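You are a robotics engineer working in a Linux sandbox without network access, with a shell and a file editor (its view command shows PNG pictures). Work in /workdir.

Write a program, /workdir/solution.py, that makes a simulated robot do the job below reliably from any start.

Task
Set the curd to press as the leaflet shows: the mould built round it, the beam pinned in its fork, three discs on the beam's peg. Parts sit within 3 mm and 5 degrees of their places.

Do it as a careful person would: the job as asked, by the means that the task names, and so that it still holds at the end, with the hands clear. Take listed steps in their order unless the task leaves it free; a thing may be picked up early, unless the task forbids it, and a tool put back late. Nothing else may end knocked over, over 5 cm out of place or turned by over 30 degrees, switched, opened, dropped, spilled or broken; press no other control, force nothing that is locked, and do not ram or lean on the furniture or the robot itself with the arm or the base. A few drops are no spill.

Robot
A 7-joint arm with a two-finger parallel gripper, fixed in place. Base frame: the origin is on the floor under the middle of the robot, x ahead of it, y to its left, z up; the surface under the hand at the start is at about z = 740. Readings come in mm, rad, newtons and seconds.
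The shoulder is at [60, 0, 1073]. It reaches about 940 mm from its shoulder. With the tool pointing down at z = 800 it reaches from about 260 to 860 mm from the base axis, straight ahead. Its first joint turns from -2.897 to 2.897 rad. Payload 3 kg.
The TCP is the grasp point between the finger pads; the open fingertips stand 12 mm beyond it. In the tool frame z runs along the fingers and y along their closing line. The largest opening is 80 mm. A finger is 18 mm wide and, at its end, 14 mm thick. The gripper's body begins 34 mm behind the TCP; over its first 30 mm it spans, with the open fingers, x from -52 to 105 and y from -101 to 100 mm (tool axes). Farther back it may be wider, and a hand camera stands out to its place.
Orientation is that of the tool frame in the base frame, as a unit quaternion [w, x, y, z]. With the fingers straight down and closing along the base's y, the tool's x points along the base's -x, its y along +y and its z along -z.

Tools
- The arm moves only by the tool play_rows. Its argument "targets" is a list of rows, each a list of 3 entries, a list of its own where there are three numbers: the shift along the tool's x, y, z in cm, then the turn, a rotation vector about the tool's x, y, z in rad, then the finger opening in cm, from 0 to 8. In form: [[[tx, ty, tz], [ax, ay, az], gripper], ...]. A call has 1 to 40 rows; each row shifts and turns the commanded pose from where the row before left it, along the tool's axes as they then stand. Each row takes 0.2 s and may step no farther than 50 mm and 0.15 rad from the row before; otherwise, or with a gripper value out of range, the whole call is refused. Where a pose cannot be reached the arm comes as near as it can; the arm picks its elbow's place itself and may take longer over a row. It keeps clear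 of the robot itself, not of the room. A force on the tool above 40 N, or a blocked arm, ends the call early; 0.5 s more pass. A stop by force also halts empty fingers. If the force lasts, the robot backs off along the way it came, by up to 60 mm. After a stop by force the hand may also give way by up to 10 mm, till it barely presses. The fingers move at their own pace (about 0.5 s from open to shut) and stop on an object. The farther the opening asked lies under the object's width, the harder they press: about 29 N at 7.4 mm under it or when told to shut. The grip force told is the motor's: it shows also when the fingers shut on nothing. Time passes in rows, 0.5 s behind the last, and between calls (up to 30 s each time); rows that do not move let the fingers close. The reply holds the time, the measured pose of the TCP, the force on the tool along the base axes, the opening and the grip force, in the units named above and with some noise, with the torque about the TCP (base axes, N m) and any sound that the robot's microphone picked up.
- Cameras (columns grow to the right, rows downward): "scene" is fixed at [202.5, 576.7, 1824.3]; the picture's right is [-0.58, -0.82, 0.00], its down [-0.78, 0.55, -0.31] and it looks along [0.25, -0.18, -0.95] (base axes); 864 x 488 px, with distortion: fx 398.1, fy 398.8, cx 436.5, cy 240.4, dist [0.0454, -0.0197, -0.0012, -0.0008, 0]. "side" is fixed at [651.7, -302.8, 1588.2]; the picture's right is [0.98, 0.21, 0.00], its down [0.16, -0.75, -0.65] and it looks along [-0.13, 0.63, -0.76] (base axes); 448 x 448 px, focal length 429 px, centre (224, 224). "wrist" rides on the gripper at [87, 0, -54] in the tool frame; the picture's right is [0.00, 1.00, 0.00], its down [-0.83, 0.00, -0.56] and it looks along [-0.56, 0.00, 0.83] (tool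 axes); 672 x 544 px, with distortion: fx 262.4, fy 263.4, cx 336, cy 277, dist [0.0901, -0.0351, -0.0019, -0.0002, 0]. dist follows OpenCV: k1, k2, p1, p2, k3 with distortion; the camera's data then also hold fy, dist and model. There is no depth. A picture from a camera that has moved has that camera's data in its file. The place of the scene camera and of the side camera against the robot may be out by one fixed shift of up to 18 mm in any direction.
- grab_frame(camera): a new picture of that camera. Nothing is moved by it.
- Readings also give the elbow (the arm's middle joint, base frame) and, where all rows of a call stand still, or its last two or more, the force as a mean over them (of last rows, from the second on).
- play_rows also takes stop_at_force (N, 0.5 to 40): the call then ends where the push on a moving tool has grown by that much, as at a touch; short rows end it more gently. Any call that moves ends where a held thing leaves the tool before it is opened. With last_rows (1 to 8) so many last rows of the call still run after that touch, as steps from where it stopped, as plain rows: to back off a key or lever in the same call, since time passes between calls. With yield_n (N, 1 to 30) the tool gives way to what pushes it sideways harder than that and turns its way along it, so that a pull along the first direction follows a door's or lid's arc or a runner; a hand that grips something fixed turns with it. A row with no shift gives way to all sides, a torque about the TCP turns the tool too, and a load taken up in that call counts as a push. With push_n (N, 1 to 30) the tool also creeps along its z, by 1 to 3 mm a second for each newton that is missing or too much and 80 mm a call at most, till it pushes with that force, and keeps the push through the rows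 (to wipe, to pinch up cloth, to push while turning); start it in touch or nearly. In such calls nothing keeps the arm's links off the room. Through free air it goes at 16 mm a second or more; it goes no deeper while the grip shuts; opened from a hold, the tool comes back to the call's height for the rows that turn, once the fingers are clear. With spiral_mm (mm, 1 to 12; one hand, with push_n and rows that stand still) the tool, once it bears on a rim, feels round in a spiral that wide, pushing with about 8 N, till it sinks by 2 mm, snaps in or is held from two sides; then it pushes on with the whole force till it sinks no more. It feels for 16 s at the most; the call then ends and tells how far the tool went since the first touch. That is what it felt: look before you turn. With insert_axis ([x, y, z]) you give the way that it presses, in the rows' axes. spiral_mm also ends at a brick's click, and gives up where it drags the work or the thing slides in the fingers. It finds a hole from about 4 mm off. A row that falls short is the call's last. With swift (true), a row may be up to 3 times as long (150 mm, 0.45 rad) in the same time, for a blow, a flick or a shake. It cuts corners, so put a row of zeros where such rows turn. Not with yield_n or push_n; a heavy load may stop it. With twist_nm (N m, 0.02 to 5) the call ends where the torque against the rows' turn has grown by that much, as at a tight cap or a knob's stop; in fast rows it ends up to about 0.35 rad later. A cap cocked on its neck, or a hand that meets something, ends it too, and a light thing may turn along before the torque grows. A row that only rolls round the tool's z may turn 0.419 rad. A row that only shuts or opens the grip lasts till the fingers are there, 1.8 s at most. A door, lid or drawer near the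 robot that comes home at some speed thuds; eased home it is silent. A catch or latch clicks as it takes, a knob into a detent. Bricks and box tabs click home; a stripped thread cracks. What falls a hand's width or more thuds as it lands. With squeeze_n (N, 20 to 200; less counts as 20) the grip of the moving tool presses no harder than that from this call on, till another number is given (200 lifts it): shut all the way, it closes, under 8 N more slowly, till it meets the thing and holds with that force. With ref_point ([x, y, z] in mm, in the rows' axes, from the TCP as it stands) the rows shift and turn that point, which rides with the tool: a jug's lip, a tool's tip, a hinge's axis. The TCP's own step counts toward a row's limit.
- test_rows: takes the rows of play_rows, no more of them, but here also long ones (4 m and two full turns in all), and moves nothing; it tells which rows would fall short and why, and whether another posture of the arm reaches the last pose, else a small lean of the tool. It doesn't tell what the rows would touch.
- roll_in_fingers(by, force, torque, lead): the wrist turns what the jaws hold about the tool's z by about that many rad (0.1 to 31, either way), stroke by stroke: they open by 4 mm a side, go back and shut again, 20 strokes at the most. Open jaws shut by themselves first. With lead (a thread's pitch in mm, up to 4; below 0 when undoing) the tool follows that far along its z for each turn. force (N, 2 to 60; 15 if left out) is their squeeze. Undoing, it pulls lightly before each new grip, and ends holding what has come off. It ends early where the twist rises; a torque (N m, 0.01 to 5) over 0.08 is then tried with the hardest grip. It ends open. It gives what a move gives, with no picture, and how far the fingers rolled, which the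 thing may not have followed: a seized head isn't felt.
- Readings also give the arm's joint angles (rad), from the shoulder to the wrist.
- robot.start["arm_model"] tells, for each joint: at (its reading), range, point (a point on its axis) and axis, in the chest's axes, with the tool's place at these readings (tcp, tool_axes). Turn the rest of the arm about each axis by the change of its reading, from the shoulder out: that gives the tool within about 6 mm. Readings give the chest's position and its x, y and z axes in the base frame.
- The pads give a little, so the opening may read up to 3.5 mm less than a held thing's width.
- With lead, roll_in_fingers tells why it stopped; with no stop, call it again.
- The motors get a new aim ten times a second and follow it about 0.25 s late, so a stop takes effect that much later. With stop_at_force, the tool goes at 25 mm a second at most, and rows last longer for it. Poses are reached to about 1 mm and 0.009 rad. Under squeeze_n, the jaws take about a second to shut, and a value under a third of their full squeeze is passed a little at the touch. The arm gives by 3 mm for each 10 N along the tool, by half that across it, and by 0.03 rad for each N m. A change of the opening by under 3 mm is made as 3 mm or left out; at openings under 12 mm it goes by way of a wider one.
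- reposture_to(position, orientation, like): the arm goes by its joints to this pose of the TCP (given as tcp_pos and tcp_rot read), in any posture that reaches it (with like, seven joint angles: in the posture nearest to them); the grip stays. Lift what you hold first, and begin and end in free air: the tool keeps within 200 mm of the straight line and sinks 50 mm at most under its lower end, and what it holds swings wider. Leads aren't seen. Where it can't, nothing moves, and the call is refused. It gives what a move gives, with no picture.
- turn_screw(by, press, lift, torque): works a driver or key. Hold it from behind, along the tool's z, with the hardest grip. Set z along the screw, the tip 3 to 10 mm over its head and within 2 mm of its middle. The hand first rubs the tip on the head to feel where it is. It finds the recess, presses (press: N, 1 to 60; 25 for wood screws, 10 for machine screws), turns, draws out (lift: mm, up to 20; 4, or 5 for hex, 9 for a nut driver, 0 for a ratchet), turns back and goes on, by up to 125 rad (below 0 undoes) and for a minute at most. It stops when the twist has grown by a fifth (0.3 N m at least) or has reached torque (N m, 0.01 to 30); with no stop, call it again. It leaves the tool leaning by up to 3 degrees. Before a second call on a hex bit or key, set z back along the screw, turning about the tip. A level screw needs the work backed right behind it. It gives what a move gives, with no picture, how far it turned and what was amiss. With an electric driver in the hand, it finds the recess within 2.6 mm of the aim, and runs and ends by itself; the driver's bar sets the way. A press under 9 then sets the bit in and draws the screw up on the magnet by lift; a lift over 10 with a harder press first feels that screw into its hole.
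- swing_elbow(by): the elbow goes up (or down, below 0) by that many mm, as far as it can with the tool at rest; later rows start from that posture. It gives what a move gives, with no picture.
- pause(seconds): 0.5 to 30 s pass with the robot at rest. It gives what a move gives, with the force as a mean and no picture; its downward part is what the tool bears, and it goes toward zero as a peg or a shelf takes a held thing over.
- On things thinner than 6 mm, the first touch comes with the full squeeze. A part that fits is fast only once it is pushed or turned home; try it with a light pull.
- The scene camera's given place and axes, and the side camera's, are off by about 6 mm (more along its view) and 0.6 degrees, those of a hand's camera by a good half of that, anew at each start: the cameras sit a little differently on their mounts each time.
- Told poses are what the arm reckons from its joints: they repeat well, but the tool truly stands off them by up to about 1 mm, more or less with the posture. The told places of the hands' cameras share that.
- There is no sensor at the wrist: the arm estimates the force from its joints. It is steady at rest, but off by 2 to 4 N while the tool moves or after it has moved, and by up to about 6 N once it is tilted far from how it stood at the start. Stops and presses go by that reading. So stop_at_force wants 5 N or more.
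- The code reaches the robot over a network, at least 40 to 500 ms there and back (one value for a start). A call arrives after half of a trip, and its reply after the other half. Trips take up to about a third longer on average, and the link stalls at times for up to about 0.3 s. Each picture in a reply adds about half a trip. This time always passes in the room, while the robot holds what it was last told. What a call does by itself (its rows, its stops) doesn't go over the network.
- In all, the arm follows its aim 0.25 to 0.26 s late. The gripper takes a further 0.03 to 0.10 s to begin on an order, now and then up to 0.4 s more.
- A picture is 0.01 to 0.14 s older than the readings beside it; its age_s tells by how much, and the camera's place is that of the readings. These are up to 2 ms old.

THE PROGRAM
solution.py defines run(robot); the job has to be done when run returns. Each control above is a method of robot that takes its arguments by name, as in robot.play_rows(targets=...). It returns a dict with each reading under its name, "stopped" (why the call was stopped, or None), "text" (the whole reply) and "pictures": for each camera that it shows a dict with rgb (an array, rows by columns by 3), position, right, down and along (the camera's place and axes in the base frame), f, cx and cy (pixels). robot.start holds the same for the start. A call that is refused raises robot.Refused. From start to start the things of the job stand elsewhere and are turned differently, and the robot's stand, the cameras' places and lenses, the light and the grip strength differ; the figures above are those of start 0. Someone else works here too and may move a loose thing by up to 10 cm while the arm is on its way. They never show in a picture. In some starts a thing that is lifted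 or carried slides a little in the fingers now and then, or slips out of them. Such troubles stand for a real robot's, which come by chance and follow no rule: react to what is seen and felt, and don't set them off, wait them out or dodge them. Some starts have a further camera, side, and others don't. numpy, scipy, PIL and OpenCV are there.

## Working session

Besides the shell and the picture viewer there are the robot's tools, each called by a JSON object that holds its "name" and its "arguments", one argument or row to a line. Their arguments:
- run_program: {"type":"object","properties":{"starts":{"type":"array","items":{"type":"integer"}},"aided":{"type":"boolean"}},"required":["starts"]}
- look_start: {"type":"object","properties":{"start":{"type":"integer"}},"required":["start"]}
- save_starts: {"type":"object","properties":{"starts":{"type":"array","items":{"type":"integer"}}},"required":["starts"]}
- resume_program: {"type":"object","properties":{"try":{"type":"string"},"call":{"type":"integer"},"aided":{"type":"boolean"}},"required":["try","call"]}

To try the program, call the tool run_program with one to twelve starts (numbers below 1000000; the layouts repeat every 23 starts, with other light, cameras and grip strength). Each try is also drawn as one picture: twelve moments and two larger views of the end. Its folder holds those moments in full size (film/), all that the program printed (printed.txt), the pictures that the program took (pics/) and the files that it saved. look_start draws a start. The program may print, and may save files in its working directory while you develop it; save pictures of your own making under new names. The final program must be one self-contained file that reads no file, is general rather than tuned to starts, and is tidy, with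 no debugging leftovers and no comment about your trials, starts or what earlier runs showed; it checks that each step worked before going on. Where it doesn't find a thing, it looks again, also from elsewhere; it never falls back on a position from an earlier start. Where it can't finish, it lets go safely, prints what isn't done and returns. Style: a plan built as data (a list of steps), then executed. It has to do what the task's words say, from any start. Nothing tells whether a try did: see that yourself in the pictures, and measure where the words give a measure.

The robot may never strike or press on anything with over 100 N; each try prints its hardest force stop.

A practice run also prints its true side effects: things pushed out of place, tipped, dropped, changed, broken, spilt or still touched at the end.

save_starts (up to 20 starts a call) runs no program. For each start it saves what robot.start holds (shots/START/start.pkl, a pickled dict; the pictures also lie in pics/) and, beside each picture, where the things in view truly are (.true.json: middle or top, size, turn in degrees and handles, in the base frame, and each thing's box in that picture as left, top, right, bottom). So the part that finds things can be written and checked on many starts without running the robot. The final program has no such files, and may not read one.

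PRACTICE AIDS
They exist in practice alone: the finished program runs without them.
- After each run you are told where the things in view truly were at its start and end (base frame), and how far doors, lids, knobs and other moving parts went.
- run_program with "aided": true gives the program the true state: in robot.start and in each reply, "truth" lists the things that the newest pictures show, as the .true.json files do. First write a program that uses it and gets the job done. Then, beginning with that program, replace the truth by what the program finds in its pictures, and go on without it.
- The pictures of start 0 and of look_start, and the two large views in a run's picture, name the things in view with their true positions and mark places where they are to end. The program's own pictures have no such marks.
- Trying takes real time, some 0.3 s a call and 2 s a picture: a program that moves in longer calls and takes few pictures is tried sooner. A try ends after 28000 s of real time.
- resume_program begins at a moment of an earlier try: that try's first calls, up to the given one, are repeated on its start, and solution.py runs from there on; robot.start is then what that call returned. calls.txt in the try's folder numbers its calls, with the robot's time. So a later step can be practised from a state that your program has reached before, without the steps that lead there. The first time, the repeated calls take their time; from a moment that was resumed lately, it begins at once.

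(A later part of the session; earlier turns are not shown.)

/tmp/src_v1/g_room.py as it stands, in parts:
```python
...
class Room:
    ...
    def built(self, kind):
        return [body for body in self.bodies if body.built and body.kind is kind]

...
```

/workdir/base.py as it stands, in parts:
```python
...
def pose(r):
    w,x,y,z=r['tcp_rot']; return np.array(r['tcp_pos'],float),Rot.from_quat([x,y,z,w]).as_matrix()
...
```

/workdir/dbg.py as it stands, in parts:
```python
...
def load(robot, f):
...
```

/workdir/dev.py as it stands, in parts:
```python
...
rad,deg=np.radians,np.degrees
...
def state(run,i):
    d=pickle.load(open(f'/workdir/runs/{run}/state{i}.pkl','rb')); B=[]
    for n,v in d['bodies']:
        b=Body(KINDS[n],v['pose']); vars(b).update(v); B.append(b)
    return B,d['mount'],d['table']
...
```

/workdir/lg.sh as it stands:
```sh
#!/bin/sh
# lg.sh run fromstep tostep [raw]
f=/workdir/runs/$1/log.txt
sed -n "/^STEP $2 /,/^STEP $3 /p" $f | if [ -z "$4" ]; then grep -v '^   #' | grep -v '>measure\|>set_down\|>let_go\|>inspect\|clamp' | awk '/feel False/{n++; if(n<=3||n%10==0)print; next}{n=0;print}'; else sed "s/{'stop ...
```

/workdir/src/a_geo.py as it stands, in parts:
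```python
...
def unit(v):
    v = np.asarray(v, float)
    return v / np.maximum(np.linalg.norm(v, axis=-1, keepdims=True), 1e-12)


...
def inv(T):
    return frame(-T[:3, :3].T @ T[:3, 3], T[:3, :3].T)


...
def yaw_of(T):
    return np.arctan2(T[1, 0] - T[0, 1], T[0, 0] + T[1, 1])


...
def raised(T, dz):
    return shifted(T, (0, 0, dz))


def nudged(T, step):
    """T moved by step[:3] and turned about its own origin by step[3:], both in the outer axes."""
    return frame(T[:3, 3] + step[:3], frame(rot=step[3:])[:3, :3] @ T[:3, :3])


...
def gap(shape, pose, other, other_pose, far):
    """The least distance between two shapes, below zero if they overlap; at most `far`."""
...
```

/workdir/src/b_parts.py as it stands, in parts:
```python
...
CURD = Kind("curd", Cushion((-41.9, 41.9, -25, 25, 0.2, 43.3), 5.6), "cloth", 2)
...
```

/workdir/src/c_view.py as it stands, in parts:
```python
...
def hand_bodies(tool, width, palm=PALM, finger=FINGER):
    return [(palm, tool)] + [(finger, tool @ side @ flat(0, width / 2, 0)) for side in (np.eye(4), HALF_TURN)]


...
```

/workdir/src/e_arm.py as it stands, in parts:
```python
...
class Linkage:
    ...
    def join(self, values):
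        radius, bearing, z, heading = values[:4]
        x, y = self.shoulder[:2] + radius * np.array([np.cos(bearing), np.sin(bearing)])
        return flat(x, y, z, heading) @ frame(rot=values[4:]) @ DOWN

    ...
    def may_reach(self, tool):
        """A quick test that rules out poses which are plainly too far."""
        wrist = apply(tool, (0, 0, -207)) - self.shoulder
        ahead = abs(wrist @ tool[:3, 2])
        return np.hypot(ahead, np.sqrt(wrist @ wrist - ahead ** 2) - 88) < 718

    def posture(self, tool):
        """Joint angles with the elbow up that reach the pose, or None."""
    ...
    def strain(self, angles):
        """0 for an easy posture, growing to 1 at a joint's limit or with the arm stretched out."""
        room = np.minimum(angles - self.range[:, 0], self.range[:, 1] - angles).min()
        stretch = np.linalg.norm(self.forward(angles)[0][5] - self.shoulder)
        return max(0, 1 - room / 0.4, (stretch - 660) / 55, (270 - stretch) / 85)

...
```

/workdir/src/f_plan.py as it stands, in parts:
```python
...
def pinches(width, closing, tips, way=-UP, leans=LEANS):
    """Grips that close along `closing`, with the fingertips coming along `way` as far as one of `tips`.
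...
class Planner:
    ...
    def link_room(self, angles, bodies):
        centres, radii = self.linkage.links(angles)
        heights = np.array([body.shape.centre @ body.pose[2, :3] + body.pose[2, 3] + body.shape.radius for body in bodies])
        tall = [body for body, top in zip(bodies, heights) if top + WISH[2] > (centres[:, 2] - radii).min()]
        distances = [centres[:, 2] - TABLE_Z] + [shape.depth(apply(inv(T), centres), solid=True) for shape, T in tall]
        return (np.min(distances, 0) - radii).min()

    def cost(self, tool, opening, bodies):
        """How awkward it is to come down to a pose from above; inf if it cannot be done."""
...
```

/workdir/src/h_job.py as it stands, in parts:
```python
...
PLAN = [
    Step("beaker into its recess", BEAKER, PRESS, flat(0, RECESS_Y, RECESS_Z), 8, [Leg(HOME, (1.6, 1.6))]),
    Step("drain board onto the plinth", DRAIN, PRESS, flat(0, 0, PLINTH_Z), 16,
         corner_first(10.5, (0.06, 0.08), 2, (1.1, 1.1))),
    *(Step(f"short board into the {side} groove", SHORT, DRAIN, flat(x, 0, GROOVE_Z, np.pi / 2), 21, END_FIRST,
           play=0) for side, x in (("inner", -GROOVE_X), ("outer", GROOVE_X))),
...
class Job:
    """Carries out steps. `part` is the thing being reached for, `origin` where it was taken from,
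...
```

View /workdir/runs/026_start60/film.png

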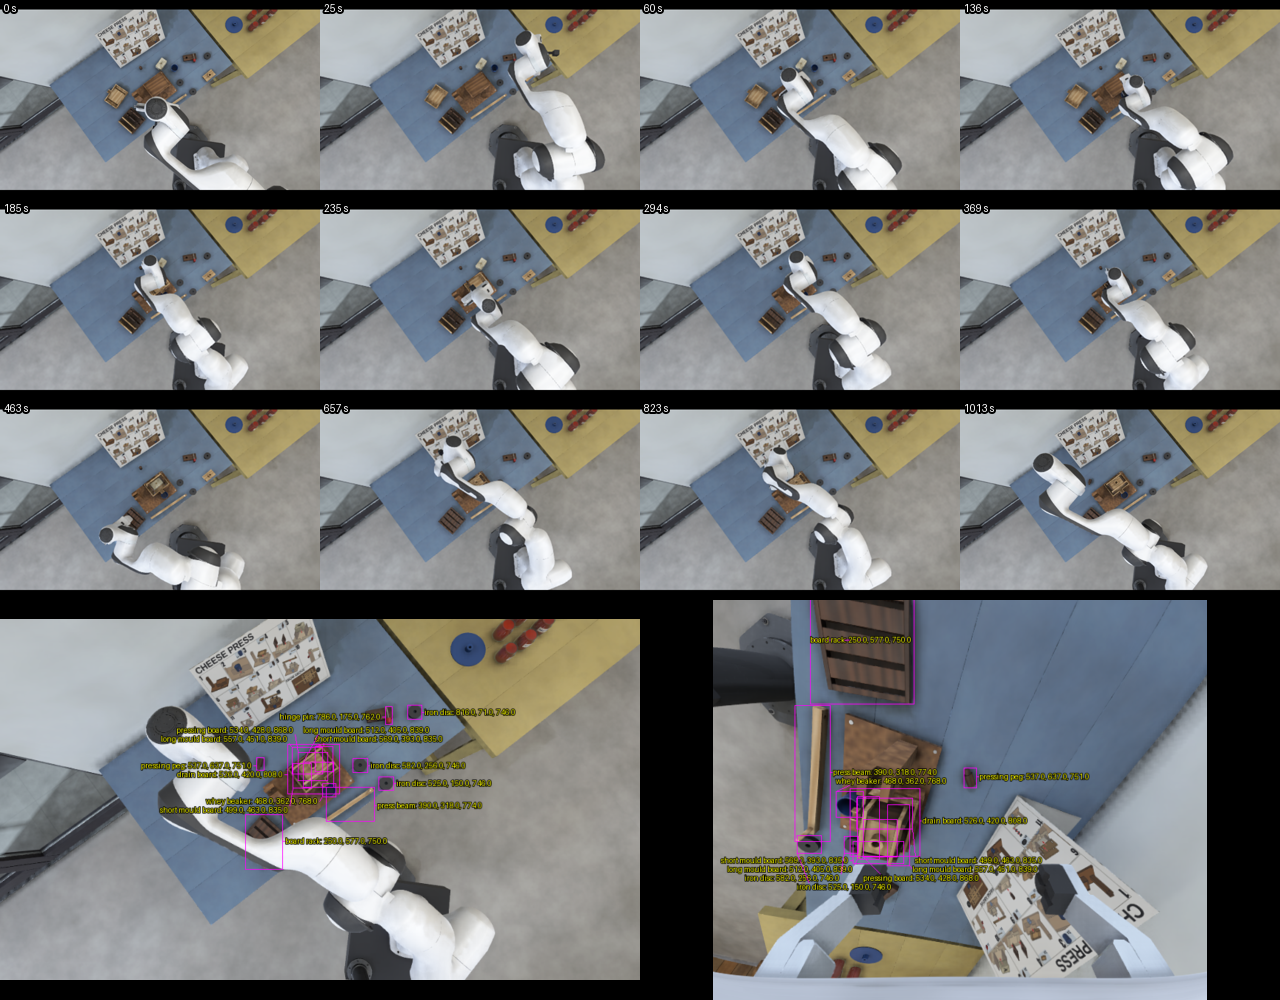

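```bash
cd /workdir; W=200 ./lg.sh 026_start60 8 9 raw | head -20; W=200 ./lg.sh 026_start60 8 9 raw | grep -A22 -m1 "<drag \["; grep -h -B6 "not where it was" runs/026_start{45,66}/log.txt runs/024_start{40,41,44}/log.txt runs/023_start{6,9}/log.txt | grep "TRUTH\|TROUBLE\|<measure" | cut -c1-120
```

```text
STEP 8 pressing peg into its socket after call 280
 direct cost 1.4 grip [ 0.    0.   36.15] lean -16 open 31.6
 >take pressing peg 
   #281 t582 play 18  -> [651.1 565.7 865.9] F[-0.3 -0.5 -0.2] w80.0 g0 
   #282 t583 play 3  -> [651.1 565.6 865.8] F[-0.4 -0.3 -0.1] w31.3 g0 
   #283 t584 play 2  -> [651.1 565.6 865.8] F[-0.4 -0.5 -0.3] w31.3 g0 
   #284 picture 79
 >measure pressing peg 
 <measure [650.6 566.5 740.0 yaw 90.0 tilt 0.0] ev 0.95
   #285 t586 play 4  -> [651.  566.8 806.5] F[0.  0.8 1.6] w31.3 g0 
   #286 picture 80
    TRUTH pressing peg [563.0, 598.0, 751.0] 70.0 90
 >measure pressing peg 
 TROUBLE the pressing peg is not where it was
 >recover
   #287 t588 play 3  -> [650.7 567.1 806.3] F[0.1 0.5 0.9] w31.3 g0 
   #288 t590 play 8  -> [651.  566.9 851. ] F[ 0.7  2.4 -1.4] w31.3 g0 
   #289 t591 play 3  -> [651.  566.9 851. ] F[ 0.8  2.5 -1.5] w80.0 g0 
 >find pressing peg  
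   #290 t601 play 40  -> [668.8 577.4 969. ] F[-0.1  0.   0. ] w80.0 g0 
 <drag [576.6 597.4 779.2 yaw 44.9 tilt 18.9] [-63.56  63.72   0.  ]
   #301 t657 play 40  -> [576.7 596.9 961.5] F[0.5 0.5 0.7] w80.0 g0 
   #302 t659 play 5  -> [576.5 597.6 862.9] F[-0.5  1.6  0.6] w80.0 g0 
   #303 t660 swin 0 {'by': 200} -> [576.9 597.3 863. ] F[ 0.3 -0.7  1.1] w80.0 g0 {'out of reach, approached as far as the arm can': 'row 1'}
   #304 t661 play 3  -> [576.8 597.4 863.1] F[ 0.2 -0.7  1.2] w0.0 g33 
   #305 t662 play 2  -> [576.8 597.4 863.1] F[ 0.4 -0.6  1. ] w0.0 g33 
   #306 picture 86
 >measure pressing peg 
 <measure [543.0 604.5 750.8 yaw -18.7 tilt 90.0] ev 0.97
   #307 t664 play 4  -> [575.8 598.1 803.1] F[ 1.2 -0.5 -0.9] w0.0 g34 
   #308 picture 87
 >measure pressing peg 
 <measure [543.0 604.4 750.8 yaw -18.5 tilt 90.0] ev 0.88
   #309 t666 play 2  -> [576.1 598.1 797.4] F[1.6 0.1 0.6] w0.0 g34 
   #310 t667 play 5 S7 -> [575.6 597.9 782.7] F[1.2 0.6 2. ] w0.0 g34 
   #311 t670 play 11 S5 -> [576.4 598.1 777.8] F[0.8 0.8 2.1] w0.0 g34 stop 11: F 
   #312 t671 play 2  -> [576.8 598.7 777.9] F[ 0.2 -0.3  8. ] w0.0 g33 
   #313 t675 play 23 S14 -> [542.6 635.5 778.8] F[1.  1.  3.2] w0.0 g33 stop 16: F 
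   #314 t678 play 14  -> [541.9 635.5 867.6] F[1.1 0.4 1.9] w0.0 g34 
   #315 t679 play 2  -> [541.1 633.5 864.8] F[1.9 2.5 1.5] w0.0 g33 
   #316 t681 play 3  -> [541.  633.5 864.4] F[0.1 1.3 2.2] w79.8 g0 
 >find pressing peg  
   #317 t685 play 14  -> [545.4 649.  969.5] F[ 0.2 -0.8  1.2] w79.8 g0 
 <measure [275.4 840.6 739.8 yaw -131.8 tilt 0.1] ev 0.94
    TRUTH drain board [359.0, 813.0, 752.0] -132.0 0
 TROUBLE the drain board is not where it was
 <measure [775.3 374.1 740.0 yaw -27.3 tilt 0.0] ev 0.85
    TRUTH curd bundle [781.0, 281.0, 762.0] -25.0 0
 TROUBLE the curd is not where it was
 <measure [333.2 -43.8 740.0 yaw -15.0 tilt 0.0] ev 0.92
    TRUTH iron disc [300.0, -119.0, 746.0] 170.0 0
 TROUBLE the disc is not where it was
 TROUBLE the beaker is not where it was
 <measure [328.9 765.7 740.2 yaw -51.8 tilt 0.1] ev 0.93
    TRUTH drain board [361.0, 814.0, 752.0] -52.0 0
 TROUBLE the drain board is not where it was
 <measure [559.4 592.6 740.0 yaw 60.0 tilt 0.0] ev 0.94
 TROUBLE the beaker is not where it was
    TRUTH pressing board [694.0, 350.0, 755.0] 106.0 0
 <measure [693.8 350.6 739.1 yaw 117.9 tilt 0.3] ev 0.49
 TROUBLE the pressing board is not where it was
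 <measure [547.0 202.5 740.0 yaw 30.0 tilt 0.0] ev 0.96
    TRUTH iron disc [575.0, 293.0, 746.0] 6.0 0
 TROUBLE the disc is not where it was
 <measure [656.2 344.8 740.1 yaw 30.5 tilt 0.0] ev 0.85
 TROUBLE the beaker is not where it was
```

```bash
cd /workdir; W=200 ./lg.sh 026_start61 13 14 | head -70; W=200 ./lg.sh 026_start64 13 14 | head -50
```

```text
STEP 13 disc 3 onto the beam's peg after call 442
 direct cost 1.5 grip [ 0.    0.   17.28] lean 35 open 63.0
 >take disc 
 <measure [311.1 4.9 739.8 yaw -15.0 tilt 0.0] ev 0.90
 <measure [311.1 4.7 739.8 yaw -15.0 tilt 0.0] ev 0.65
    TRUTH iron disc [312.0, 5.0, 841.0] -104.0 0
 check_hand True 1.03 still 1.03 change (-0.2 -0.0 -0.4 | 0.0 -0.0 0.0) skew@tool (0.0 0.0 0.0 | 0.0 0.0 0.0)
 check_hand True 0.95 still 0.95 change (0.0 -0.0 -0.1 | -0.0 0.0 -0.0) skew@tool (0.0 0.0 0.0 | 0.0 0.0 0.0)
 check_hand True 0.99 still 0.99 change (0.0 0.0 0.0 | 0.0 -0.0 0.0) skew@tool (-0.0 -0.3 -0.8 | 0.1 -0.0 -0.1)
  feel True part [125.2 0.0 226.6 yaw 105.2 tilt 0.4]
  feel True part [125.1 0.1 216.6 yaw 105.2 tilt 0.4]
    TRUTH iron disc [481.0, 100.0, 963.0] -74.0 1
  judge disc True True ev 0.66 miss (-0.5 -0.5 9.3 | -0.9 1.0 0.0) views 3
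  judge disc False True ev 0.61 miss (-0.3 -0.2 -1.1 | 0.4 -0.2 -0.0) views 3
  judge disc True True ev 0.62 miss (-0.3 -0.5 9.6 | -0.9 0.3 0.0) views 5
 <inspect built True
 direct cost 0.0 grip [ 0.  0. 14.] lean 0 open 63.0
 >detour disc 
 <detour disc cost 0.4 grip [ 0.    0.   15.21] lean 8 open 63.0 [640.3 -57.8 740.0 yaw 0.0 tilt 0.0]
 >take disc 
 <measure [481.0 100.0 956.2 yaw 14.6 tilt 0.4] ev 0.76
 <measure [480.7 100.0 956.3 yaw 13.2 tilt 0.4] ev 0.69
    TRUTH iron disc [480.0, 100.0, 1013.0] -74.0 1
 check_hand True 1.13 still 1.13 change (0.3 0.1 -0.1 | -0.0 -0.1 -0.0) skew@tool (0.0 0.0 0.0 | 0.0 0.0 0.0)
    TRUTH iron disc [640.0, -57.0, 843.0] -87.0 1
 check_hand True 1.08 still 1.08 change (0.2 -0.0 -0.1 | -0.0 -0.1 -0.0) skew@tool (0.0 0.0 0.0 | 0.0 0.0 0.0)
    TRUTH iron disc [641.0, -57.0, 762.0] -87.0 1
 check_hand True 0.96 still 0.96 change (0.1 0.0 -0.1 | -0.0 -0.1 -0.0) skew@tool (0.0 0.0 0.0 | 0.0 0.0 0.0)
  feel False part [282.1 160.6 0.0 yaw 90.0 tilt 0.1]
  feel False part [282.7 160.6 -0.1 yaw 89.8 tilt 0.4]
 direct cost 0.0 grip [ 0.  0. 14.] lean 0 open 63.0
 >take disc 
    TRUTH iron disc [641.0, -58.0, 746.0] -87.0 0
 TROUBLE the disc is not where it was
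 >recover
 >find disc  
 >fallen disc 
 <fallen 0.59 [480.3 99.5 944.8 yaw -119.3 tilt 1.3]
 >fallen disc 
 <fallen 0.90 [641.1 -58.0 739.7 yaw -0.8 tilt 0.2]
 <find True [641.1 -58.0 739.7 yaw -0.8 tilt 0.2]
 direct cost 0.7 grip [ 0.    0.   15.21] lean 8 open 63.0
 >detour disc 
 <detour disc cost 1.0 grip [ 0.    0.   18.21] lean 8 open 63.0 [595.3 -162.8 740.0 yaw -15.0 tilt 0.0]
 >take disc 
 <measure [640.8 -57.8 739.7 yaw -0.7 tilt 0.2] ev 0.86
 <measure [640.8 -58.0 739.7 yaw -0.7 tilt 0.2] ev 0.76
    TRUTH iron disc [641.0, -58.0, 841.0] -87.0 0
 check_hand True 1.13 still 1.13 change (0.2 0.1 0.1 | -0.0 -0.0 -0.0) skew@tool (0.0 0.0 0.0 | 0.0 0.0 0.0)
    TRUTH iron disc [595.0, -163.0, 842.0] -102.0 0
 check_hand True 1.09 still 1.09 change (0.1 -0.0 -0.0 | -0.0 -0.0 -0.0) skew@tool (0.0 0.0 0.0 | 0.0 0.0 0.0)
    TRUTH iron disc [596.0, -162.0, 762.0] -102.0 0
 check_hand True 1.00 still 1.00 change (0.0 0.0 -0.0 | -0.0 -0.0 -0.0) skew@tool (0.0 0.0 0.0 | 0.0 0.0 0.0)
  feel False part [387.2 115.5 -0.2 yaw 74.8 tilt 0.3]
  feel False part [387.3 115.6 -0.2 yaw 74.8 tilt 0.3]
 direct cost 0.7 grip [ 0.    0.   15.21] lean 8 open 63.0
 >take disc 
    TRUTH iron disc [596.0, -162.0, 746.0] -102.0 0
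 TROUBLE the disc is not where it was
 >recover
 >find disc  
 >fallen disc 
 <fallen 0.89 [596.2 -162.7 739.8 yaw -0.2 tilt 0.4]
 <find True [596.2 -162.7 739.8 yaw -0.2 tilt 0.4]
 direct cost 0.6 grip [ 0.    0.   15.21] lean 8 open 63.0
 >detour disc 
 <detour disc cost 1.0 grip [ 0.  0. 17.] lean 0 open 63.0 [475.3 -252.8 740.0 yaw -30.0 tilt 0.0]
 >take disc 
 <measure [595.9 -162.8 739.6 yaw -14.9 tilt 0.2] ev 0.83
 <measure [596.0 -162.6 739.8 yaw -13.7 tilt 0.2] ev 0.75
STEP 13 disc 3 onto the beam's peg after call 483
 direct cost 0.7 grip [ 0.  0. 14.] lean -0 open 63.0
 >take disc 
 <measure [468.9 248.3 739.7 yaw 30.0 tilt 0.0] ev 0.77
 <measure [469.0 248.5 739.8 yaw 30.0 tilt 0.0] ev 0.70
    TRUTH iron disc [469.0, 248.0, 840.0] -42.0 0
 check_hand True 1.07 still 1.07 change (0.2 0.2 0.3 | 0.0 -0.0 -0.0) skew@tool (0.0 0.0 0.0 | 0.0 0.0 0.0)
 check_hand True 1.15 still 1.15 change (0.0 0.0 0.1 | -0.0 -0.0 -0.0) skew@tool (0.0 0.0 0.0 | 0.0 0.0 0.0)
 check_hand True 1.15 still 1.15 change (0.0 0.0 -0.0 | 0.0 -0.0 0.0) skew@tool (-0.5 -0.9 -0.6 | 0.1 -0.0 -0.1)
  feel True part [125.7 1.2 226.7 yaw 90.4 tilt 0.2]
  feel True part [124.8 0.2 216.2 yaw 90.5 tilt 0.4]
    TRUTH iron disc [553.0, 411.0, 963.0] -26.0 1
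  judge disc True True ev 0.75 miss (0.9 -0.0 9.2 | -1.4 -0.8 0.0) views 3
  judge disc False True ev 0.70 miss (0.2 0.3 -1.0 | 0.2 0.1 0.0) views 3
  judge disc True True ev 0.66 miss (0.8 -0.2 9.3 | -1.5 -0.5 0.0) views 5
 <inspect built True
 direct cost 0.0 grip [ 0.  0. 14.] lean 1 open 63.0
 >detour disc 
 <detour disc cost 0.4 grip [ 0.  0. 14.] lean -0 open 63.0 [597.8 130.3 740.0 yaw 15.0 tilt 0.0]
 >take disc 
 <measure [552.3 412.2 956.1 yaw 44.9 tilt 0.4] ev 0.76
 <measure [552.3 412.2 956.2 yaw 43.6 tilt 0.4] ev 0.73
    TRUTH iron disc [552.0, 412.0, 1013.0] -27.0 1
 check_hand True 1.13 still 1.13 change (0.0 0.1 -0.1 | -0.0 -0.0 -0.0) skew@tool (0.0 0.0 0.0 | 0.0 0.0 0.0)
    TRUTH iron disc [596.0, 130.0, 842.0] -56.0 1
 check_hand True 1.13 still 1.13 change (0.0 0.0 -0.1 | -0.0 -0.0 -0.0) skew@tool (0.0 0.0 0.0 | 0.0 0.0 0.0)
    TRUTH iron disc [597.0, 130.0, 763.0] -56.0 0
 check_hand True 1.10 still 1.10 change (0.1 0.1 -0.1 | -0.0 -0.0 -0.0) skew@tool (0.0 0.0 0.0 | 0.0 0.0 0.0)
  feel False part [355.8 -166.2 0.3 yaw 60.1 tilt 0.2]
  feel False part [356.1 -165.7 0.1 yaw 59.7 tilt 0.2]
 direct cost 0.0 grip [ 0.  0. 14.] lean 1 open 63.0
 >take disc 
    TRUTH iron disc [598.0, 130.0, 746.0] -56.0 0
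 TROUBLE the disc is not where it was
 >recover
 >find disc  
 >fallen disc 
 <fallen 0.59 [552.4 411.3 944.8 yaw -162.7 tilt 0.9]
 >fallen disc 
 <fallen 0.56 [-161.4 184.2 753.6 yaw -0.3 tilt 7.2]
 <find True [552.4 411.3 944.8 yaw -162.7 tilt 0.9]
 direct cost 0.0 grip [ 0.  0. 14.] lean -0 open 63.0
 >take disc 
 <measure [552.6 411.4 944.8 yaw 47.1 tilt 0.9] ev 0.60
 <measure [552.6 411.3 944.8 yaw 46.7 tilt 0.9] ev 0.65
 check_hand True 1.15 still 1.15 change (0.0 0.2 0.1 | 0.0 -0.0 0.0) skew@tool (0.0 0.0 0.0 | 0.0 0.0 0.0)
 check_hand True 1.13 still 1.13 change (-0.1 0.1 0.0 | 0.0 -0.0 0.0) skew@tool (0.0 0.0 0.0 | 0.0 0.0 0.0)
 check_hand True 1.18 still 1.18 change (-0.0 0.0 0.0 | 0.0 -0.0 0.0) skew@tool (-0.3 -1.2 -0.6 | 0.2 0.0 -0.1)
 check_hand True 1.19 still 1.19 change (-0.0 -0.0 0.0 | 0.0 -0.0 -0.0) skew@tool (-0.4 -1.2 -0.7 | 0.2 0.0 -0.1)
  feel True part [125.1 1.0 214.3 yaw 90.1 tilt 0.3]
```

```bash
cd /workdir; sed -n '/^SURVEY/,/^STEP 0/p' runs/026_start56/log.txt | grep -v '^   #' | cut -c1-170 | head -70; echo ======; sed -n '/^SURVEY/,/^STEP 0/p' runs/024_start10/log.txt | grep -v '^   #' | cut -c1-170 | head -40
```

```text
SURVEY ['press', 'leafl', 'beam', 'drain', 'board', 'short', 'short', 'long ', 'long ', 'pin r', 'hinge', 'press', 'curd', 'beake', 'disc', 'disc', 'disc', 'press'] lost 
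 >in_the_way
 <in_the_way [('drain board', np.float64(4.2)), ('curd', inf), ('pressing board', inf)]
 >detour drain board 
 <detour drain board none None
 >detour curd 
 <detour curd none None
 >clasp curd  
 <clasp none
 >drag curd
 >drag curd  
 <drag False
 TROUBLE there is no way to grip the curd
 >recover
 >find curd  
 >fallen curd 
 <fallen 0.92 [484.5 744.7 740.4 yaw 73.8 tilt 1.7]
 <find True [484.5 744.7 740.4 yaw 73.8 tilt 1.7]
 >in_the_way
 <in_the_way [('drain board', np.float64(4.2)), ('curd', inf), ('pressing board', inf)]
 >detour drain board 
 <detour drain board none None
 >detour curd 
 <detour curd none None
 >clasp curd  
 <clasp none
 >drag curd
 >drag curd  
 <drag False
 TROUBLE there is no way to grip the curd
 >recover
 >find curd  
 >fallen curd 
 <fallen 0.93 [483.8 743.8 741.1 yaw 73.6 tilt 0.1]
 <find True [483.8 743.8 741.1 yaw 73.6 tilt 0.1]
 >in_the_way
 <in_the_way [('drain board', np.float64(4.2)), ('curd', inf), ('pressing board', inf)]
 >detour drain board 
 <detour drain board none None
 >detour curd 
 <detour curd none None
 >clasp curd  
 <clasp none
 >drag curd
 >drag curd  
 <drag False
 TROUBLE there is no way to grip the curd
 >recover
 >find curd  
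 >fallen curd 
 <fallen 0.93 [484.0 744.0 740.8 yaw 73.6 tilt 0.3]
 <find True [484.0 744.0 740.8 yaw 73.6 tilt 0.3]
 >in_the_way
 <in_the_way [('drain board', np.float64(4.2)), ('curd', inf), ('pressing board', inf)]
 >detour drain board 
 <detour drain board none None
 >detour curd 
 <detour curd none None
 >clasp curd  
 <clasp none
 >drag curd
 >drag curd  
 <drag False
 TROUBLE there is no way to grip the curd
 >recover
 >find curd  
 >fallen curd 
 <fallen 0.92 [483.6 743.7 741.1 yaw 73.6 tilt 0.4]
 <find True [483.6 743.7 741.1 yaw 73.6 tilt 0.4]
 >in_the_way
======
SURVEY ['press', 'leafl', 'beam', 'drain', 'board', 'short', 'short', 'long ', 'long ', 'pin r', 'hinge', 'press', 'curd', 'beake', 'disc', 'disc', 'disc', 'press'] lost 
 >in_the_way
 <in_the_way [('drain board', np.float64(4.2)), ('curd', inf), ('pressing board', inf)]
 >detour drain board 
 <detour drain board none None
 >detour curd 
 <detour curd none None
 >clasp curd  
 <clasp none
 >drag curd
 >drag curd  
 <drag [494.5 707.6 802.8 yaw 150.7 tilt 23.7] [ 42.39 -42.47   0.  ]
 >measure curd 
 <measure [484.2 743.6 740.1 yaw 73.5 tilt 0.0] ev 0.81
 >measure curd 
 <measure [484.2 743.5 740.1 yaw 73.7 tilt 0.0] ev 0.90
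 >find curd  
 >fallen curd 
 <fallen 0.95 [489.9 737.2 740.0 yaw 70.1 tilt 0.0]
 <find True [489.9 737.2 740.0 yaw 70.1 tilt 0.0]
 >detour pressing board 
 <detour pressing board cost 2.4 grip [ 0.    0.   29.89] lean 25 open 38.0 [810.5 230.0 740.0 yaw -0.0 tilt 0.0]
 >take pressing board 
 >measure pressing board 
 <measure [600.5 632.8 740.1 yaw 39.3 tilt 0.0] ev 0.95
 >measure pressing board 
 <measure [600.7 632.9 740.0 yaw 39.3 tilt 0.0] ev 0.87
 >set_down   
    TRUTH pressing board [600.0, 633.0, 849.0] -141.0 0
 check_hand True 1.10 still 1.10 change (0.0 -0.1 0.0 | -0.0 -0.1 0.0) skew@tool (0.0 0.0 0.0 | 0.0 0.0 0.0)
    TRUTH pressing board [810.0, 230.0, 852.0] 180.0 0
    TRUTH clamp disc [1022.0, 32.0, 749.0] -45.0 0
 check_hand True 1.07 still 1.07 change (0.0 0.0 0.0 | -0.1 -0.0 0.0) skew@tool (0.0 0.0 0.0 | 0.0 0.0 0.0)
    TRUTH pressing board [809.0, 230.0, 771.0] 180.0 0
 check_hand True 1.03 still 1.03 change (0.0 -0.0 -0.0 | -0.0 -0.1 0.0) skew@tool (0.0 0.0 0.0 | 0.0 0.0 0.0)
  feel False part [485.3 6.2 -0.2 yaw 45.0 tilt 0.1]
  feel False part [485.4 6.3 -0.2 yaw 45.0 tilt 0.2]
 >let_go
 >in_the_way
 <in_the_way [('drain board', np.float64(4.2)), ('curd', inf)]
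```

View /workdir/runs/026_start56/film.png

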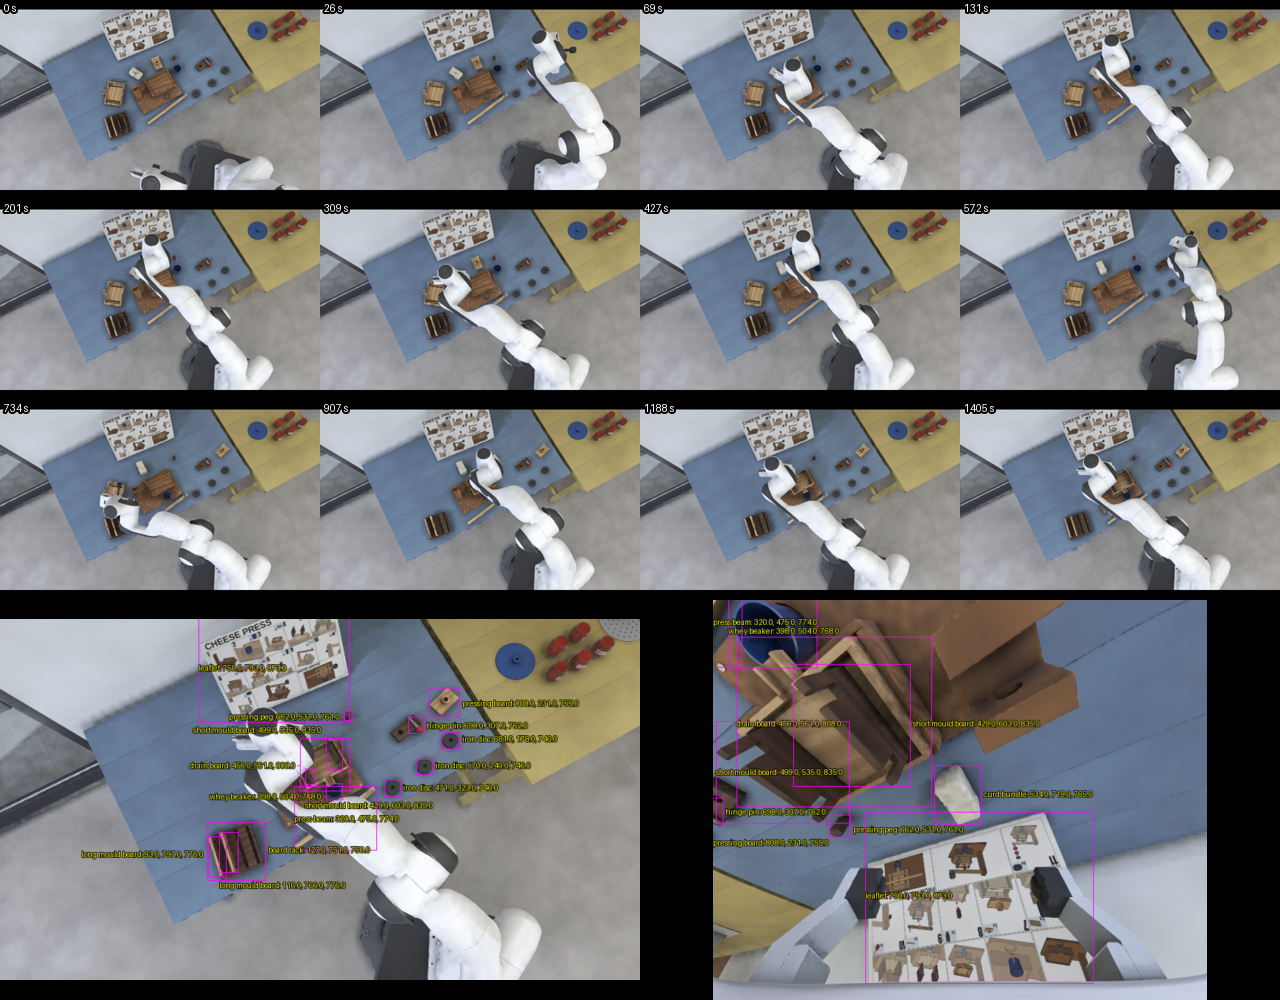

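```bash
cd /workdir; sed -n '/^SURVEY/,/^STEP 0/p' runs/026_start56/log.txt | grep -v '^   #' | cut -c1-170 | sed -n 71,140p | grep -v ">detour\|>measure\|>fallen\|>in_the\|check_hand"; echo ======; sed -n '/^SURVEY/,/^STEP 0/p' runs/024_start10/log.txt | grep -v '^   #' | cut -c1-170 | sed -n 41,80p| grep -v ">detour\|>measure\|>fallen\|>in_the\|check_hand"; cat t_seq.py
```

```text
 <in_the_way [('drain board', np.float64(4.2)), ('curd', inf), ('pressing board', inf)]
 <detour drain board none None
 <detour curd none None
 >clasp curd  
 <clasp none
 >drag curd
 >drag curd  
 <drag [491.7 707.9 804.1 yaw 150.7 tilt 23.7] [ 42.42 -42.43   0.  ]
 <measure [483.5 743.7 741.1 yaw 73.7 tilt 0.4] ev 0.82
 <measure [483.4 743.6 741.0 yaw 73.8 tilt 0.4] ev 0.81
 >find curd  
    TRUTH curd bundle [534.0, 719.0, 765.0] -137.0 90
 <fallen 0.89 [518.1 735.3 765.2 yaw -136.4 tilt 90.0]
 <find True [518.1 735.3 765.2 yaw -136.4 tilt 90.0]
 <detour pressing board cost 2.5 grip [ 0.    0.   29.15] lean 16 open 38.0 [808.3 230.7 740.0 yaw -30.0 tilt 0.0]
 >take pressing board 
 <measure [600.2 632.9 740.0 yaw 39.3 tilt 0.0] ev 0.85
 <measure [600.2 632.8 740.0 yaw 39.3 tilt 0.0] ev 0.86
 TROUBLE it slipped out of the fingers
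 >recover
 >find pressing board  
 <fallen 0.91 [600.6 633.3 740.2 yaw 42.6 tilt 0.0]
 <find True [600.6 633.3 740.2 yaw 42.6 tilt 0.0]
 <in_the_way [('drain board', np.float64(4.2)), ('curd', inf), ('pressing board', inf)]
 <detour drain board none None
 <detour pressing board cost 2.5 grip [ 0.    0.   29.15] lean 16 open 38.0 [808.3 230.7 740.0 yaw -30.0 tilt 0.0]
 >take pressing board 
 <measure [601.0 633.1 740.2 yaw 42.5 tilt 0.0] ev 0.87
 <measure [601.1 633.0 740.0 yaw 42.5 tilt 0.0] ev 0.86
 >set_down   
    TRUTH pressing board [602.0, 633.0, 850.0] -137.0 0
    TRUTH pressing board [806.0, 230.0, 851.0] 150.0 0
    TRUTH clamp disc [1022.0, 32.0, 749.0] -45.0 0
    TRUTH pressing board [808.0, 230.0, 772.0] 150.0 0
  feel True part [484.0 5.8 0.4 yaw 15.1 tilt 0.2]
  feel True part [484.0 5.9 0.4 yaw 15.2 tilt 0.3]
 >let_go
 <in_the_way [('drain board', np.float64(4.2)), ('curd', inf)]
 <detour drain board none None
STEP 0 beaker into its recess after call 178
======
 <detour drain board none None
 <detour curd none None
 >clasp curd  
 <clasp none
 >drag curd
 >drag curd  
 <drag [497.3 696.5 798.8 yaw 112.4 tilt 14.3] [ 63.58 -63.7    0.  ]
    TRUTH pressing board [810.0, 230.0, 755.0] 180.0 0
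 <measure [489.6 737.1 740.0 yaw 71.1 tilt 0.0] ev 0.93
 <measure [489.7 737.2 740.0 yaw 71.2 tilt 0.0] ev 0.97
 >find curd  
    TRUTH curd bundle [534.0, 714.0, 765.0] -135.0 90
 <fallen 0.96 [518.8 730.2 765.1 yaw 45.0 tilt 90.0]
 <find True [518.8 730.2 765.1 yaw 45.0 tilt 90.0]
 <in_the_way [('drain board', np.float64(4.2)), ('curd', inf)]
 <detour drain board none None
STEP 0 beaker into its recess after call 109
from t_plan import *
import random
def sim(s,jitter=0):
    J=job_for(s); R=J.room; P=J.planner; out=[]; t0=time.time(); rng=np.random.default_rng(s+jitter)
    here=[R.arm.tool]
    def way(a,b,*setting):
        try: P.route(a,b,*setting)
        except Trouble: out.append('NOROUTE')
    def do(body,m,goal):
        way(here[0],raised(m.pick,90),80,R.bodies,None)
        setting=(0,R.others(body),(body.shape,inv(m.grip.pose)))
        a=P.clear_above(raised(m.pick,20),*setting); b=P.clear_above(raised(goal@m.grip.pose,40),*setting)
        way(a,b,*setting); body.pose=body.goal=goal; body.holder=None; here[0]=P.clear_above(raised(goal@m.grip.pose,30),80,R.bodies)
    def aside(body,limit):
        m=J.detour(body,limit)
        if m.grip: out.append('%s>%s'%(body.kind.name,desc(m))); do(body,m,m.goal); body.parked=True; return True
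        if np.isinf(limit) and body.kind is CURD:
            m=P.clasp(body,J.parking(body,LIES[CURD][lie_of(body)]),R.others(body))
            if m.grip: out.append('CLASP %s skew %.0f'%(desc(m),deg(np.arccos(abs(m.grip.pose[1,1]))))); do(body,m,m.goal); return True
        if np.isinf(limit):
            tool,shift=P.drag(body,R.others(body),lambda T:R.on_table(T[:3,3],40))
            if tool is None: raise Trouble('no way '+body.kind.name)
            out.append('DRAG %s %s %s'%(body.kind.name,shift.round(),(tool[:3,2].round(2),deg(wrap(yaw_of(tool@DOWN)-yaw_of(body.pose),np.pi)).round()))); way(here[0],raised(tool,70),80,R.bodies,None); body.pose=shifted(body.pose,shift); return True
    J.put_aside=lambda b,limit=np.inf: aside(b,limit)
    try:
        for _ in range(4):
            if J.make_way(): break
        out.append('|')
        for step in PLAN:
            for k in range(5):
                body,m=J.direct(step,R.bodies)
                if (not m.grip or m.cost>AWKWARD+2 and not body.parked) and aside(body,m.cost-2): continue
                if m.cost>4: out.append('%s %s'%(body.kind.name,desc(m)))
                do(body,m,m.goal); body.built=step; R.bodies=R.others(body)+[body]; break
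            else: raise Trouble('loop')
    except Trouble as t: out.append('FAIL '+str(t))
    print(s,'%.0fs'%(time.time()-t0),'; '.join(out),flush=True)
if __name__=='__main__':
    for s in map(int,sys.argv[1:]): sim(s)
```

```bash
cd /workdir; cat t_plan.py | head -50; cat > /tmp/c10.py <<'E'
from t_plan import *
def job_of(run,i):
    d=pickle.load(open(f'/workdir/runs/{run}/state{i}.pkl','rb'))
    class Rb: start=d['start']; Refused=KeyError
    J=Job(Rb); J.room.bodies=state(run,i)[0]; J.room.rim=d['rim']
    for b in J.room.bodies:
        if isinstance(b.built,tuple): b.built=PLAN[b.built[1]]
        b.holder=None if b.holder is None else J.room.bodies[b.holder]
    return J
def why(P,tool,opening,bodies):
    o=[]
    for nm,(shape,T) in zip(('palm','f1','f2'),hand_bodies(tool,opening)):
        g=sorted((gap(shape,T,*b,30),b.kind.name) for b in bodies)[0]; o.append('%s %.0f %s'%(nm,*g))
    a=P.linkage.posture(tool); ab=P.linkage.posture(raised(tool,110))
    o.append('may %s'%P.linkage.may_reach(tool))
    if a is not None: o.append('strain %.2f link %.0f'%(P.linkage.strain(a),P.link_room(a,bodies)))
    o.append('above '+('None' if ab is None else '%.2f'%P.linkage.strain(ab)))
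    return '; '.join(o)
if __name__=='__main__':
    J=job_of('026_start56',-1); R=J.room; P=J.planner
    c=[b for b in R.bodies if b.kind is CURD][0]
    for b in R.bodies: print(b.kind.name,(inv(R.bodies[0].pose)@b.pose)[:3,3].round(),deg(yaw_of(inv(R.bodies[0].pose)@b.pose)).round())
    print(inv(R.bodies[0].pose)[:3]@np.r_[P.linkage.shoulder,1])
    for x in (0,20,-20):
      for g in pinches(50,Y,[(x,0,23,0)],leans=rad(np.array([0,16,-16,25,-25,35,-35,45,-45,55,-55]))):
        t=c.pose@g.pose
        if t[:2,2]@unit(c.pose[:2,3])>=-0.01: print(x,'cam out' if t[:2,0]@c.pose[:2,3]>0 else 'cam in','%.0f'%deg(np.arccos(-t[2,2])),why(P,t,60,R.bodies))
E
./py /tmp/c10.py
```

```text
from dev import *
class FakeRobot:
    def __init__(s,i): s.start=pickle.load(open(f'/workdir/shots/{i}/start.pkl','rb'))
def job_for(s):
    J=Job(FakeRobot(s)); R=J.room; R.bodies,M=world(s); R.bodies[0].built=True
    for b in R.bodies:
        if b.kind is not LEAFLET: b.pose=flat(*b.pose[:2,3],{SHORT:746,LONG:746,PIN:762}.get(b.kind,740),yaw_of(b.pose))
        if b.kind in(SHORT,LONG,PIN): b.holder=[h for h in R.bodies if h.kind is (REST if b.kind is PIN else RACK)][0]
        if b.kind is PEG and s==16: b.pose=flat(574,333,740,rad(-138))@shifted(LIES[PEG][1],(-21,0,0))
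    V=run_views(('011' if s<12 else '013')+f'_start{s}',M); R.rim=R.search(V).table_rim()
    return J
def desc(m): return 'inf' if m.grip is None else '%.1f(l%d r%d %s)'%(m.cost,round(deg(np.arcsin(m.pick[2,0]))),round(deg(np.linalg.norm(offset(m.pick,m.source@m.grip.pose)[3:]))),m.grip.pose[:3,3].round().astype(int))
if __name__=='__main__':
  for s in map(int,sys.argv[1:]):
    J=job_for(s); R=J.room; out=[]; t0=time.time()
    for b,c in J.in_the_way():
        m=J.detour(b); out.append('%s %.1f -> %s to %s'%(b.kind.name,c,desc(m),m.grip and apply(inv(R.bodies[0].pose),m.goal[:3,3])[:2].round()))
    print(s,'%.0fs'%(time.time()-t0),cv2.minAreaRect(R.rim)[1],' | '.join(out),flush=True)
press [0. 0. 0.] 0.0
leaflet [ 36. 267.   3.] -5.0
beam [ -34. -168.   -0.] 8.0
drain board [-292.   87.    1.] -127.0
board rack [-366. -109.   -0.] 81.0
short board [-310. -117.    6.] 81.0
short board [-347. -112.    6.] 81.0
long board [-385. -106.    6.] 81.0
long board [-422. -100.    6.] 81.0
pin rest [320. -15.   0.] 10.0
hinge pin [354. -33.  23.] 10.0
pressing board [ 52. 142.  -0.] 84.0
curd [-108.  138.   -0.] 118.0
beaker [147.  34.   0.] 44.0
disc [ 430. -122.    1.] 45.0
disc [ 309. -157.    1.] 45.0
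disc [ 179. -168.   -0.] 45.0
pressing peg [167. 114.   0.] 45.0
[ 117.48324008 -687.40703084  333.7492671 ]
0 cam in 0 palm 20 press; f1 5 curd; f2 5 curd; may False; above None
0 cam in 16 palm -3 press; f1 5 curd; f2 5 curd; may False; above 1.01
0 cam in 25 palm -21 press; f1 5 curd; f2 5 curd; may True; strain 0.83 link -40; above 0.57
0 cam in 35 palm -20 press; f1 5 curd; f2 5 curd; may True; strain 0.57 link -31; above 0.21
0 cam in 45 palm -20 press; f1 5 curd; f2 5 curd; may True; strain 0.60 link -43; above 0.12
0 cam in 55 palm -21 press; f1 5 curd; f2 5 curd; may True; above None
0 cam out 0 palm 26 curd; f1 5 curd; f2 5 curd; may False; above None
0 cam out 16 palm 6 press; f1 5 curd; f2 5 curd; may False; above 1.01
0 cam out 25 palm -4 press; f1 5 curd; f2 5 curd; may True; strain 0.83 link -40; above 0.62
0 cam out 35 palm -4 press; f1 5 curd; f2 5 curd; may True; above None
0 cam out 45 palm -11 press; f1 5 curd; f2 5 curd; may True; above None
0 cam out 55 palm -13 press; f1 5 curd; f2 5 curd; may True; above None
20 cam in 0 palm 20 press; f1 5 curd; f2 5 curd; may False; above None
20 cam in 16 palm -7 press; f1 5 curd; f2 5 curd; may False; above None
20 cam in 25 palm -13 press; f1 5 curd; f2 5 curd; may False; above 0.93
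20 cam in 35 palm -17 press; f1 5 curd; f2 5 curd; may True; strain 0.88 link -41; above 0.56
20 cam in 45 palm -15 press; f1 5 curd; f2 5 curd; may True; strain 0.83 link -48; above 0.39
20 cam in 55 palm -19 press; f1 5 curd; f2 5 curd; may True; above None
20 cam out 0 palm 26 curd; f1 5 curd; f2 5 curd; may False; above None
20 cam out 16 palm 21 curd; f1 5 curd; f2 5 curd; may False; above None
20 cam out 25 palm 6 press; f1 5 curd; f2 5 curd; may False; above 0.93
20 cam out 35 palm -4 press; f1 5 curd; f2 5 curd; may True; strain 0.99 link -41; above 0.91
20 cam out 45 palm -4 press; f1 5 curd; f2 5 curd; may True; above None
20 cam out 55 palm -9 curd; f1 5 curd; f2 5 curd; may True; above None
-20 cam in 0 palm 20 press; f1 5 curd; f2 5 curd; may False; above None
-20 cam in 16 palm -4 press; f1 5 curd; f2 5 curd; may True; strain 0.85 link -32; above 0.66
-20 cam in 25 palm -21 press; f1 5 curd; f2 5 curd; may True; strain 0.49 link -25; above 0.23
-20 cam in 35 palm -20 press; f1 5 curd; f2 5 curd; may True; strain 0.27 link -23; above 0.00
-20 cam in 45 palm -21 press; f1 5 curd; f2 5 curd; may True; above 0.00
-20 cam in 55 palm -21 press; f1 5 curd; f2 5 curd; may True; above None
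-20 cam out 0 palm 19 press; f1 5 curd; f2 5 curd; may False; above None
-20 cam out 16 palm -4 press; f1 5 curd; f2 5 curd; may True; strain 0.85 link -32; above 0.66
-20 cam out 25 palm -9 press; f1 5 curd; f2 5 curd; may True; strain 0.78 link -25; above 0.69
-20 cam out 35 palm -12 press; f1 5 curd; f2 5 curd; may True; above None
-20 cam out 45 palm -16 press; f1 5 curd; f2 5 curd; may True; above None
-20 cam out 55 palm -16 press; f1 5 curd; f2 5 curd; may True; above None
```

```bash
cd /workdir; cat > /tmp/c11.py <<'E'
import sys; sys.path.insert(0,'/tmp')
from c10 import *
J=job_of('026_start56',-1); R=J.room; P=J.planner
c=[b for b in R.bodies if b.kind is CURD][0]
res=[]
t0=time.time()
for x in (0,-10,-20,-28,15):
  for z in (16,23,29):
   for g in pinches(50,Y,[(x,0,z,0)],leans=rad(np.array([0,8,-8,16,-16,25,-25,35,-35]))):
    for skew in rad(np.arange(-40,41,10)):
      for roll in (0,.1,-.1,.2,-.2,.3,-.3):
        t=c.pose@nudged(nudged(g.pose,np.r_[0,0,0,roll,0,0]),np.r_[0,0,0,0,0,skew])
        if not P.linkage.may_reach(t): continue
        k=P.cost(t,80,R.bodies)
        if np.isfinite(k): res.append((abs(skew)+2*abs(roll),k,x,z,deg(np.arcsin(g.pose[2,0])),deg(skew),roll,t))
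res.sort(key=lambda r:r[0]+.1*r[1]); print(len(res),time.time()-t0)
for r in res[:25]: print(np.round(r[:7],2),why(P,r[7],80,R.bodies))
E
./py /tmp/c11.py
```

```text
2 5.716177225112915
[  0.77   4.59 -20.    29.    16.   -10.     0.3 ] palm 7 press; f1 8 curd; f2 13 curd; may True; strain 0.92 link 5; above 0.74
[  0.77   5.11 -28.    29.    16.   -10.     0.3 ] palm 4 press; f1 8 curd; f2 13 curd; may True; strain 0.79 link 7; above 0.61
```

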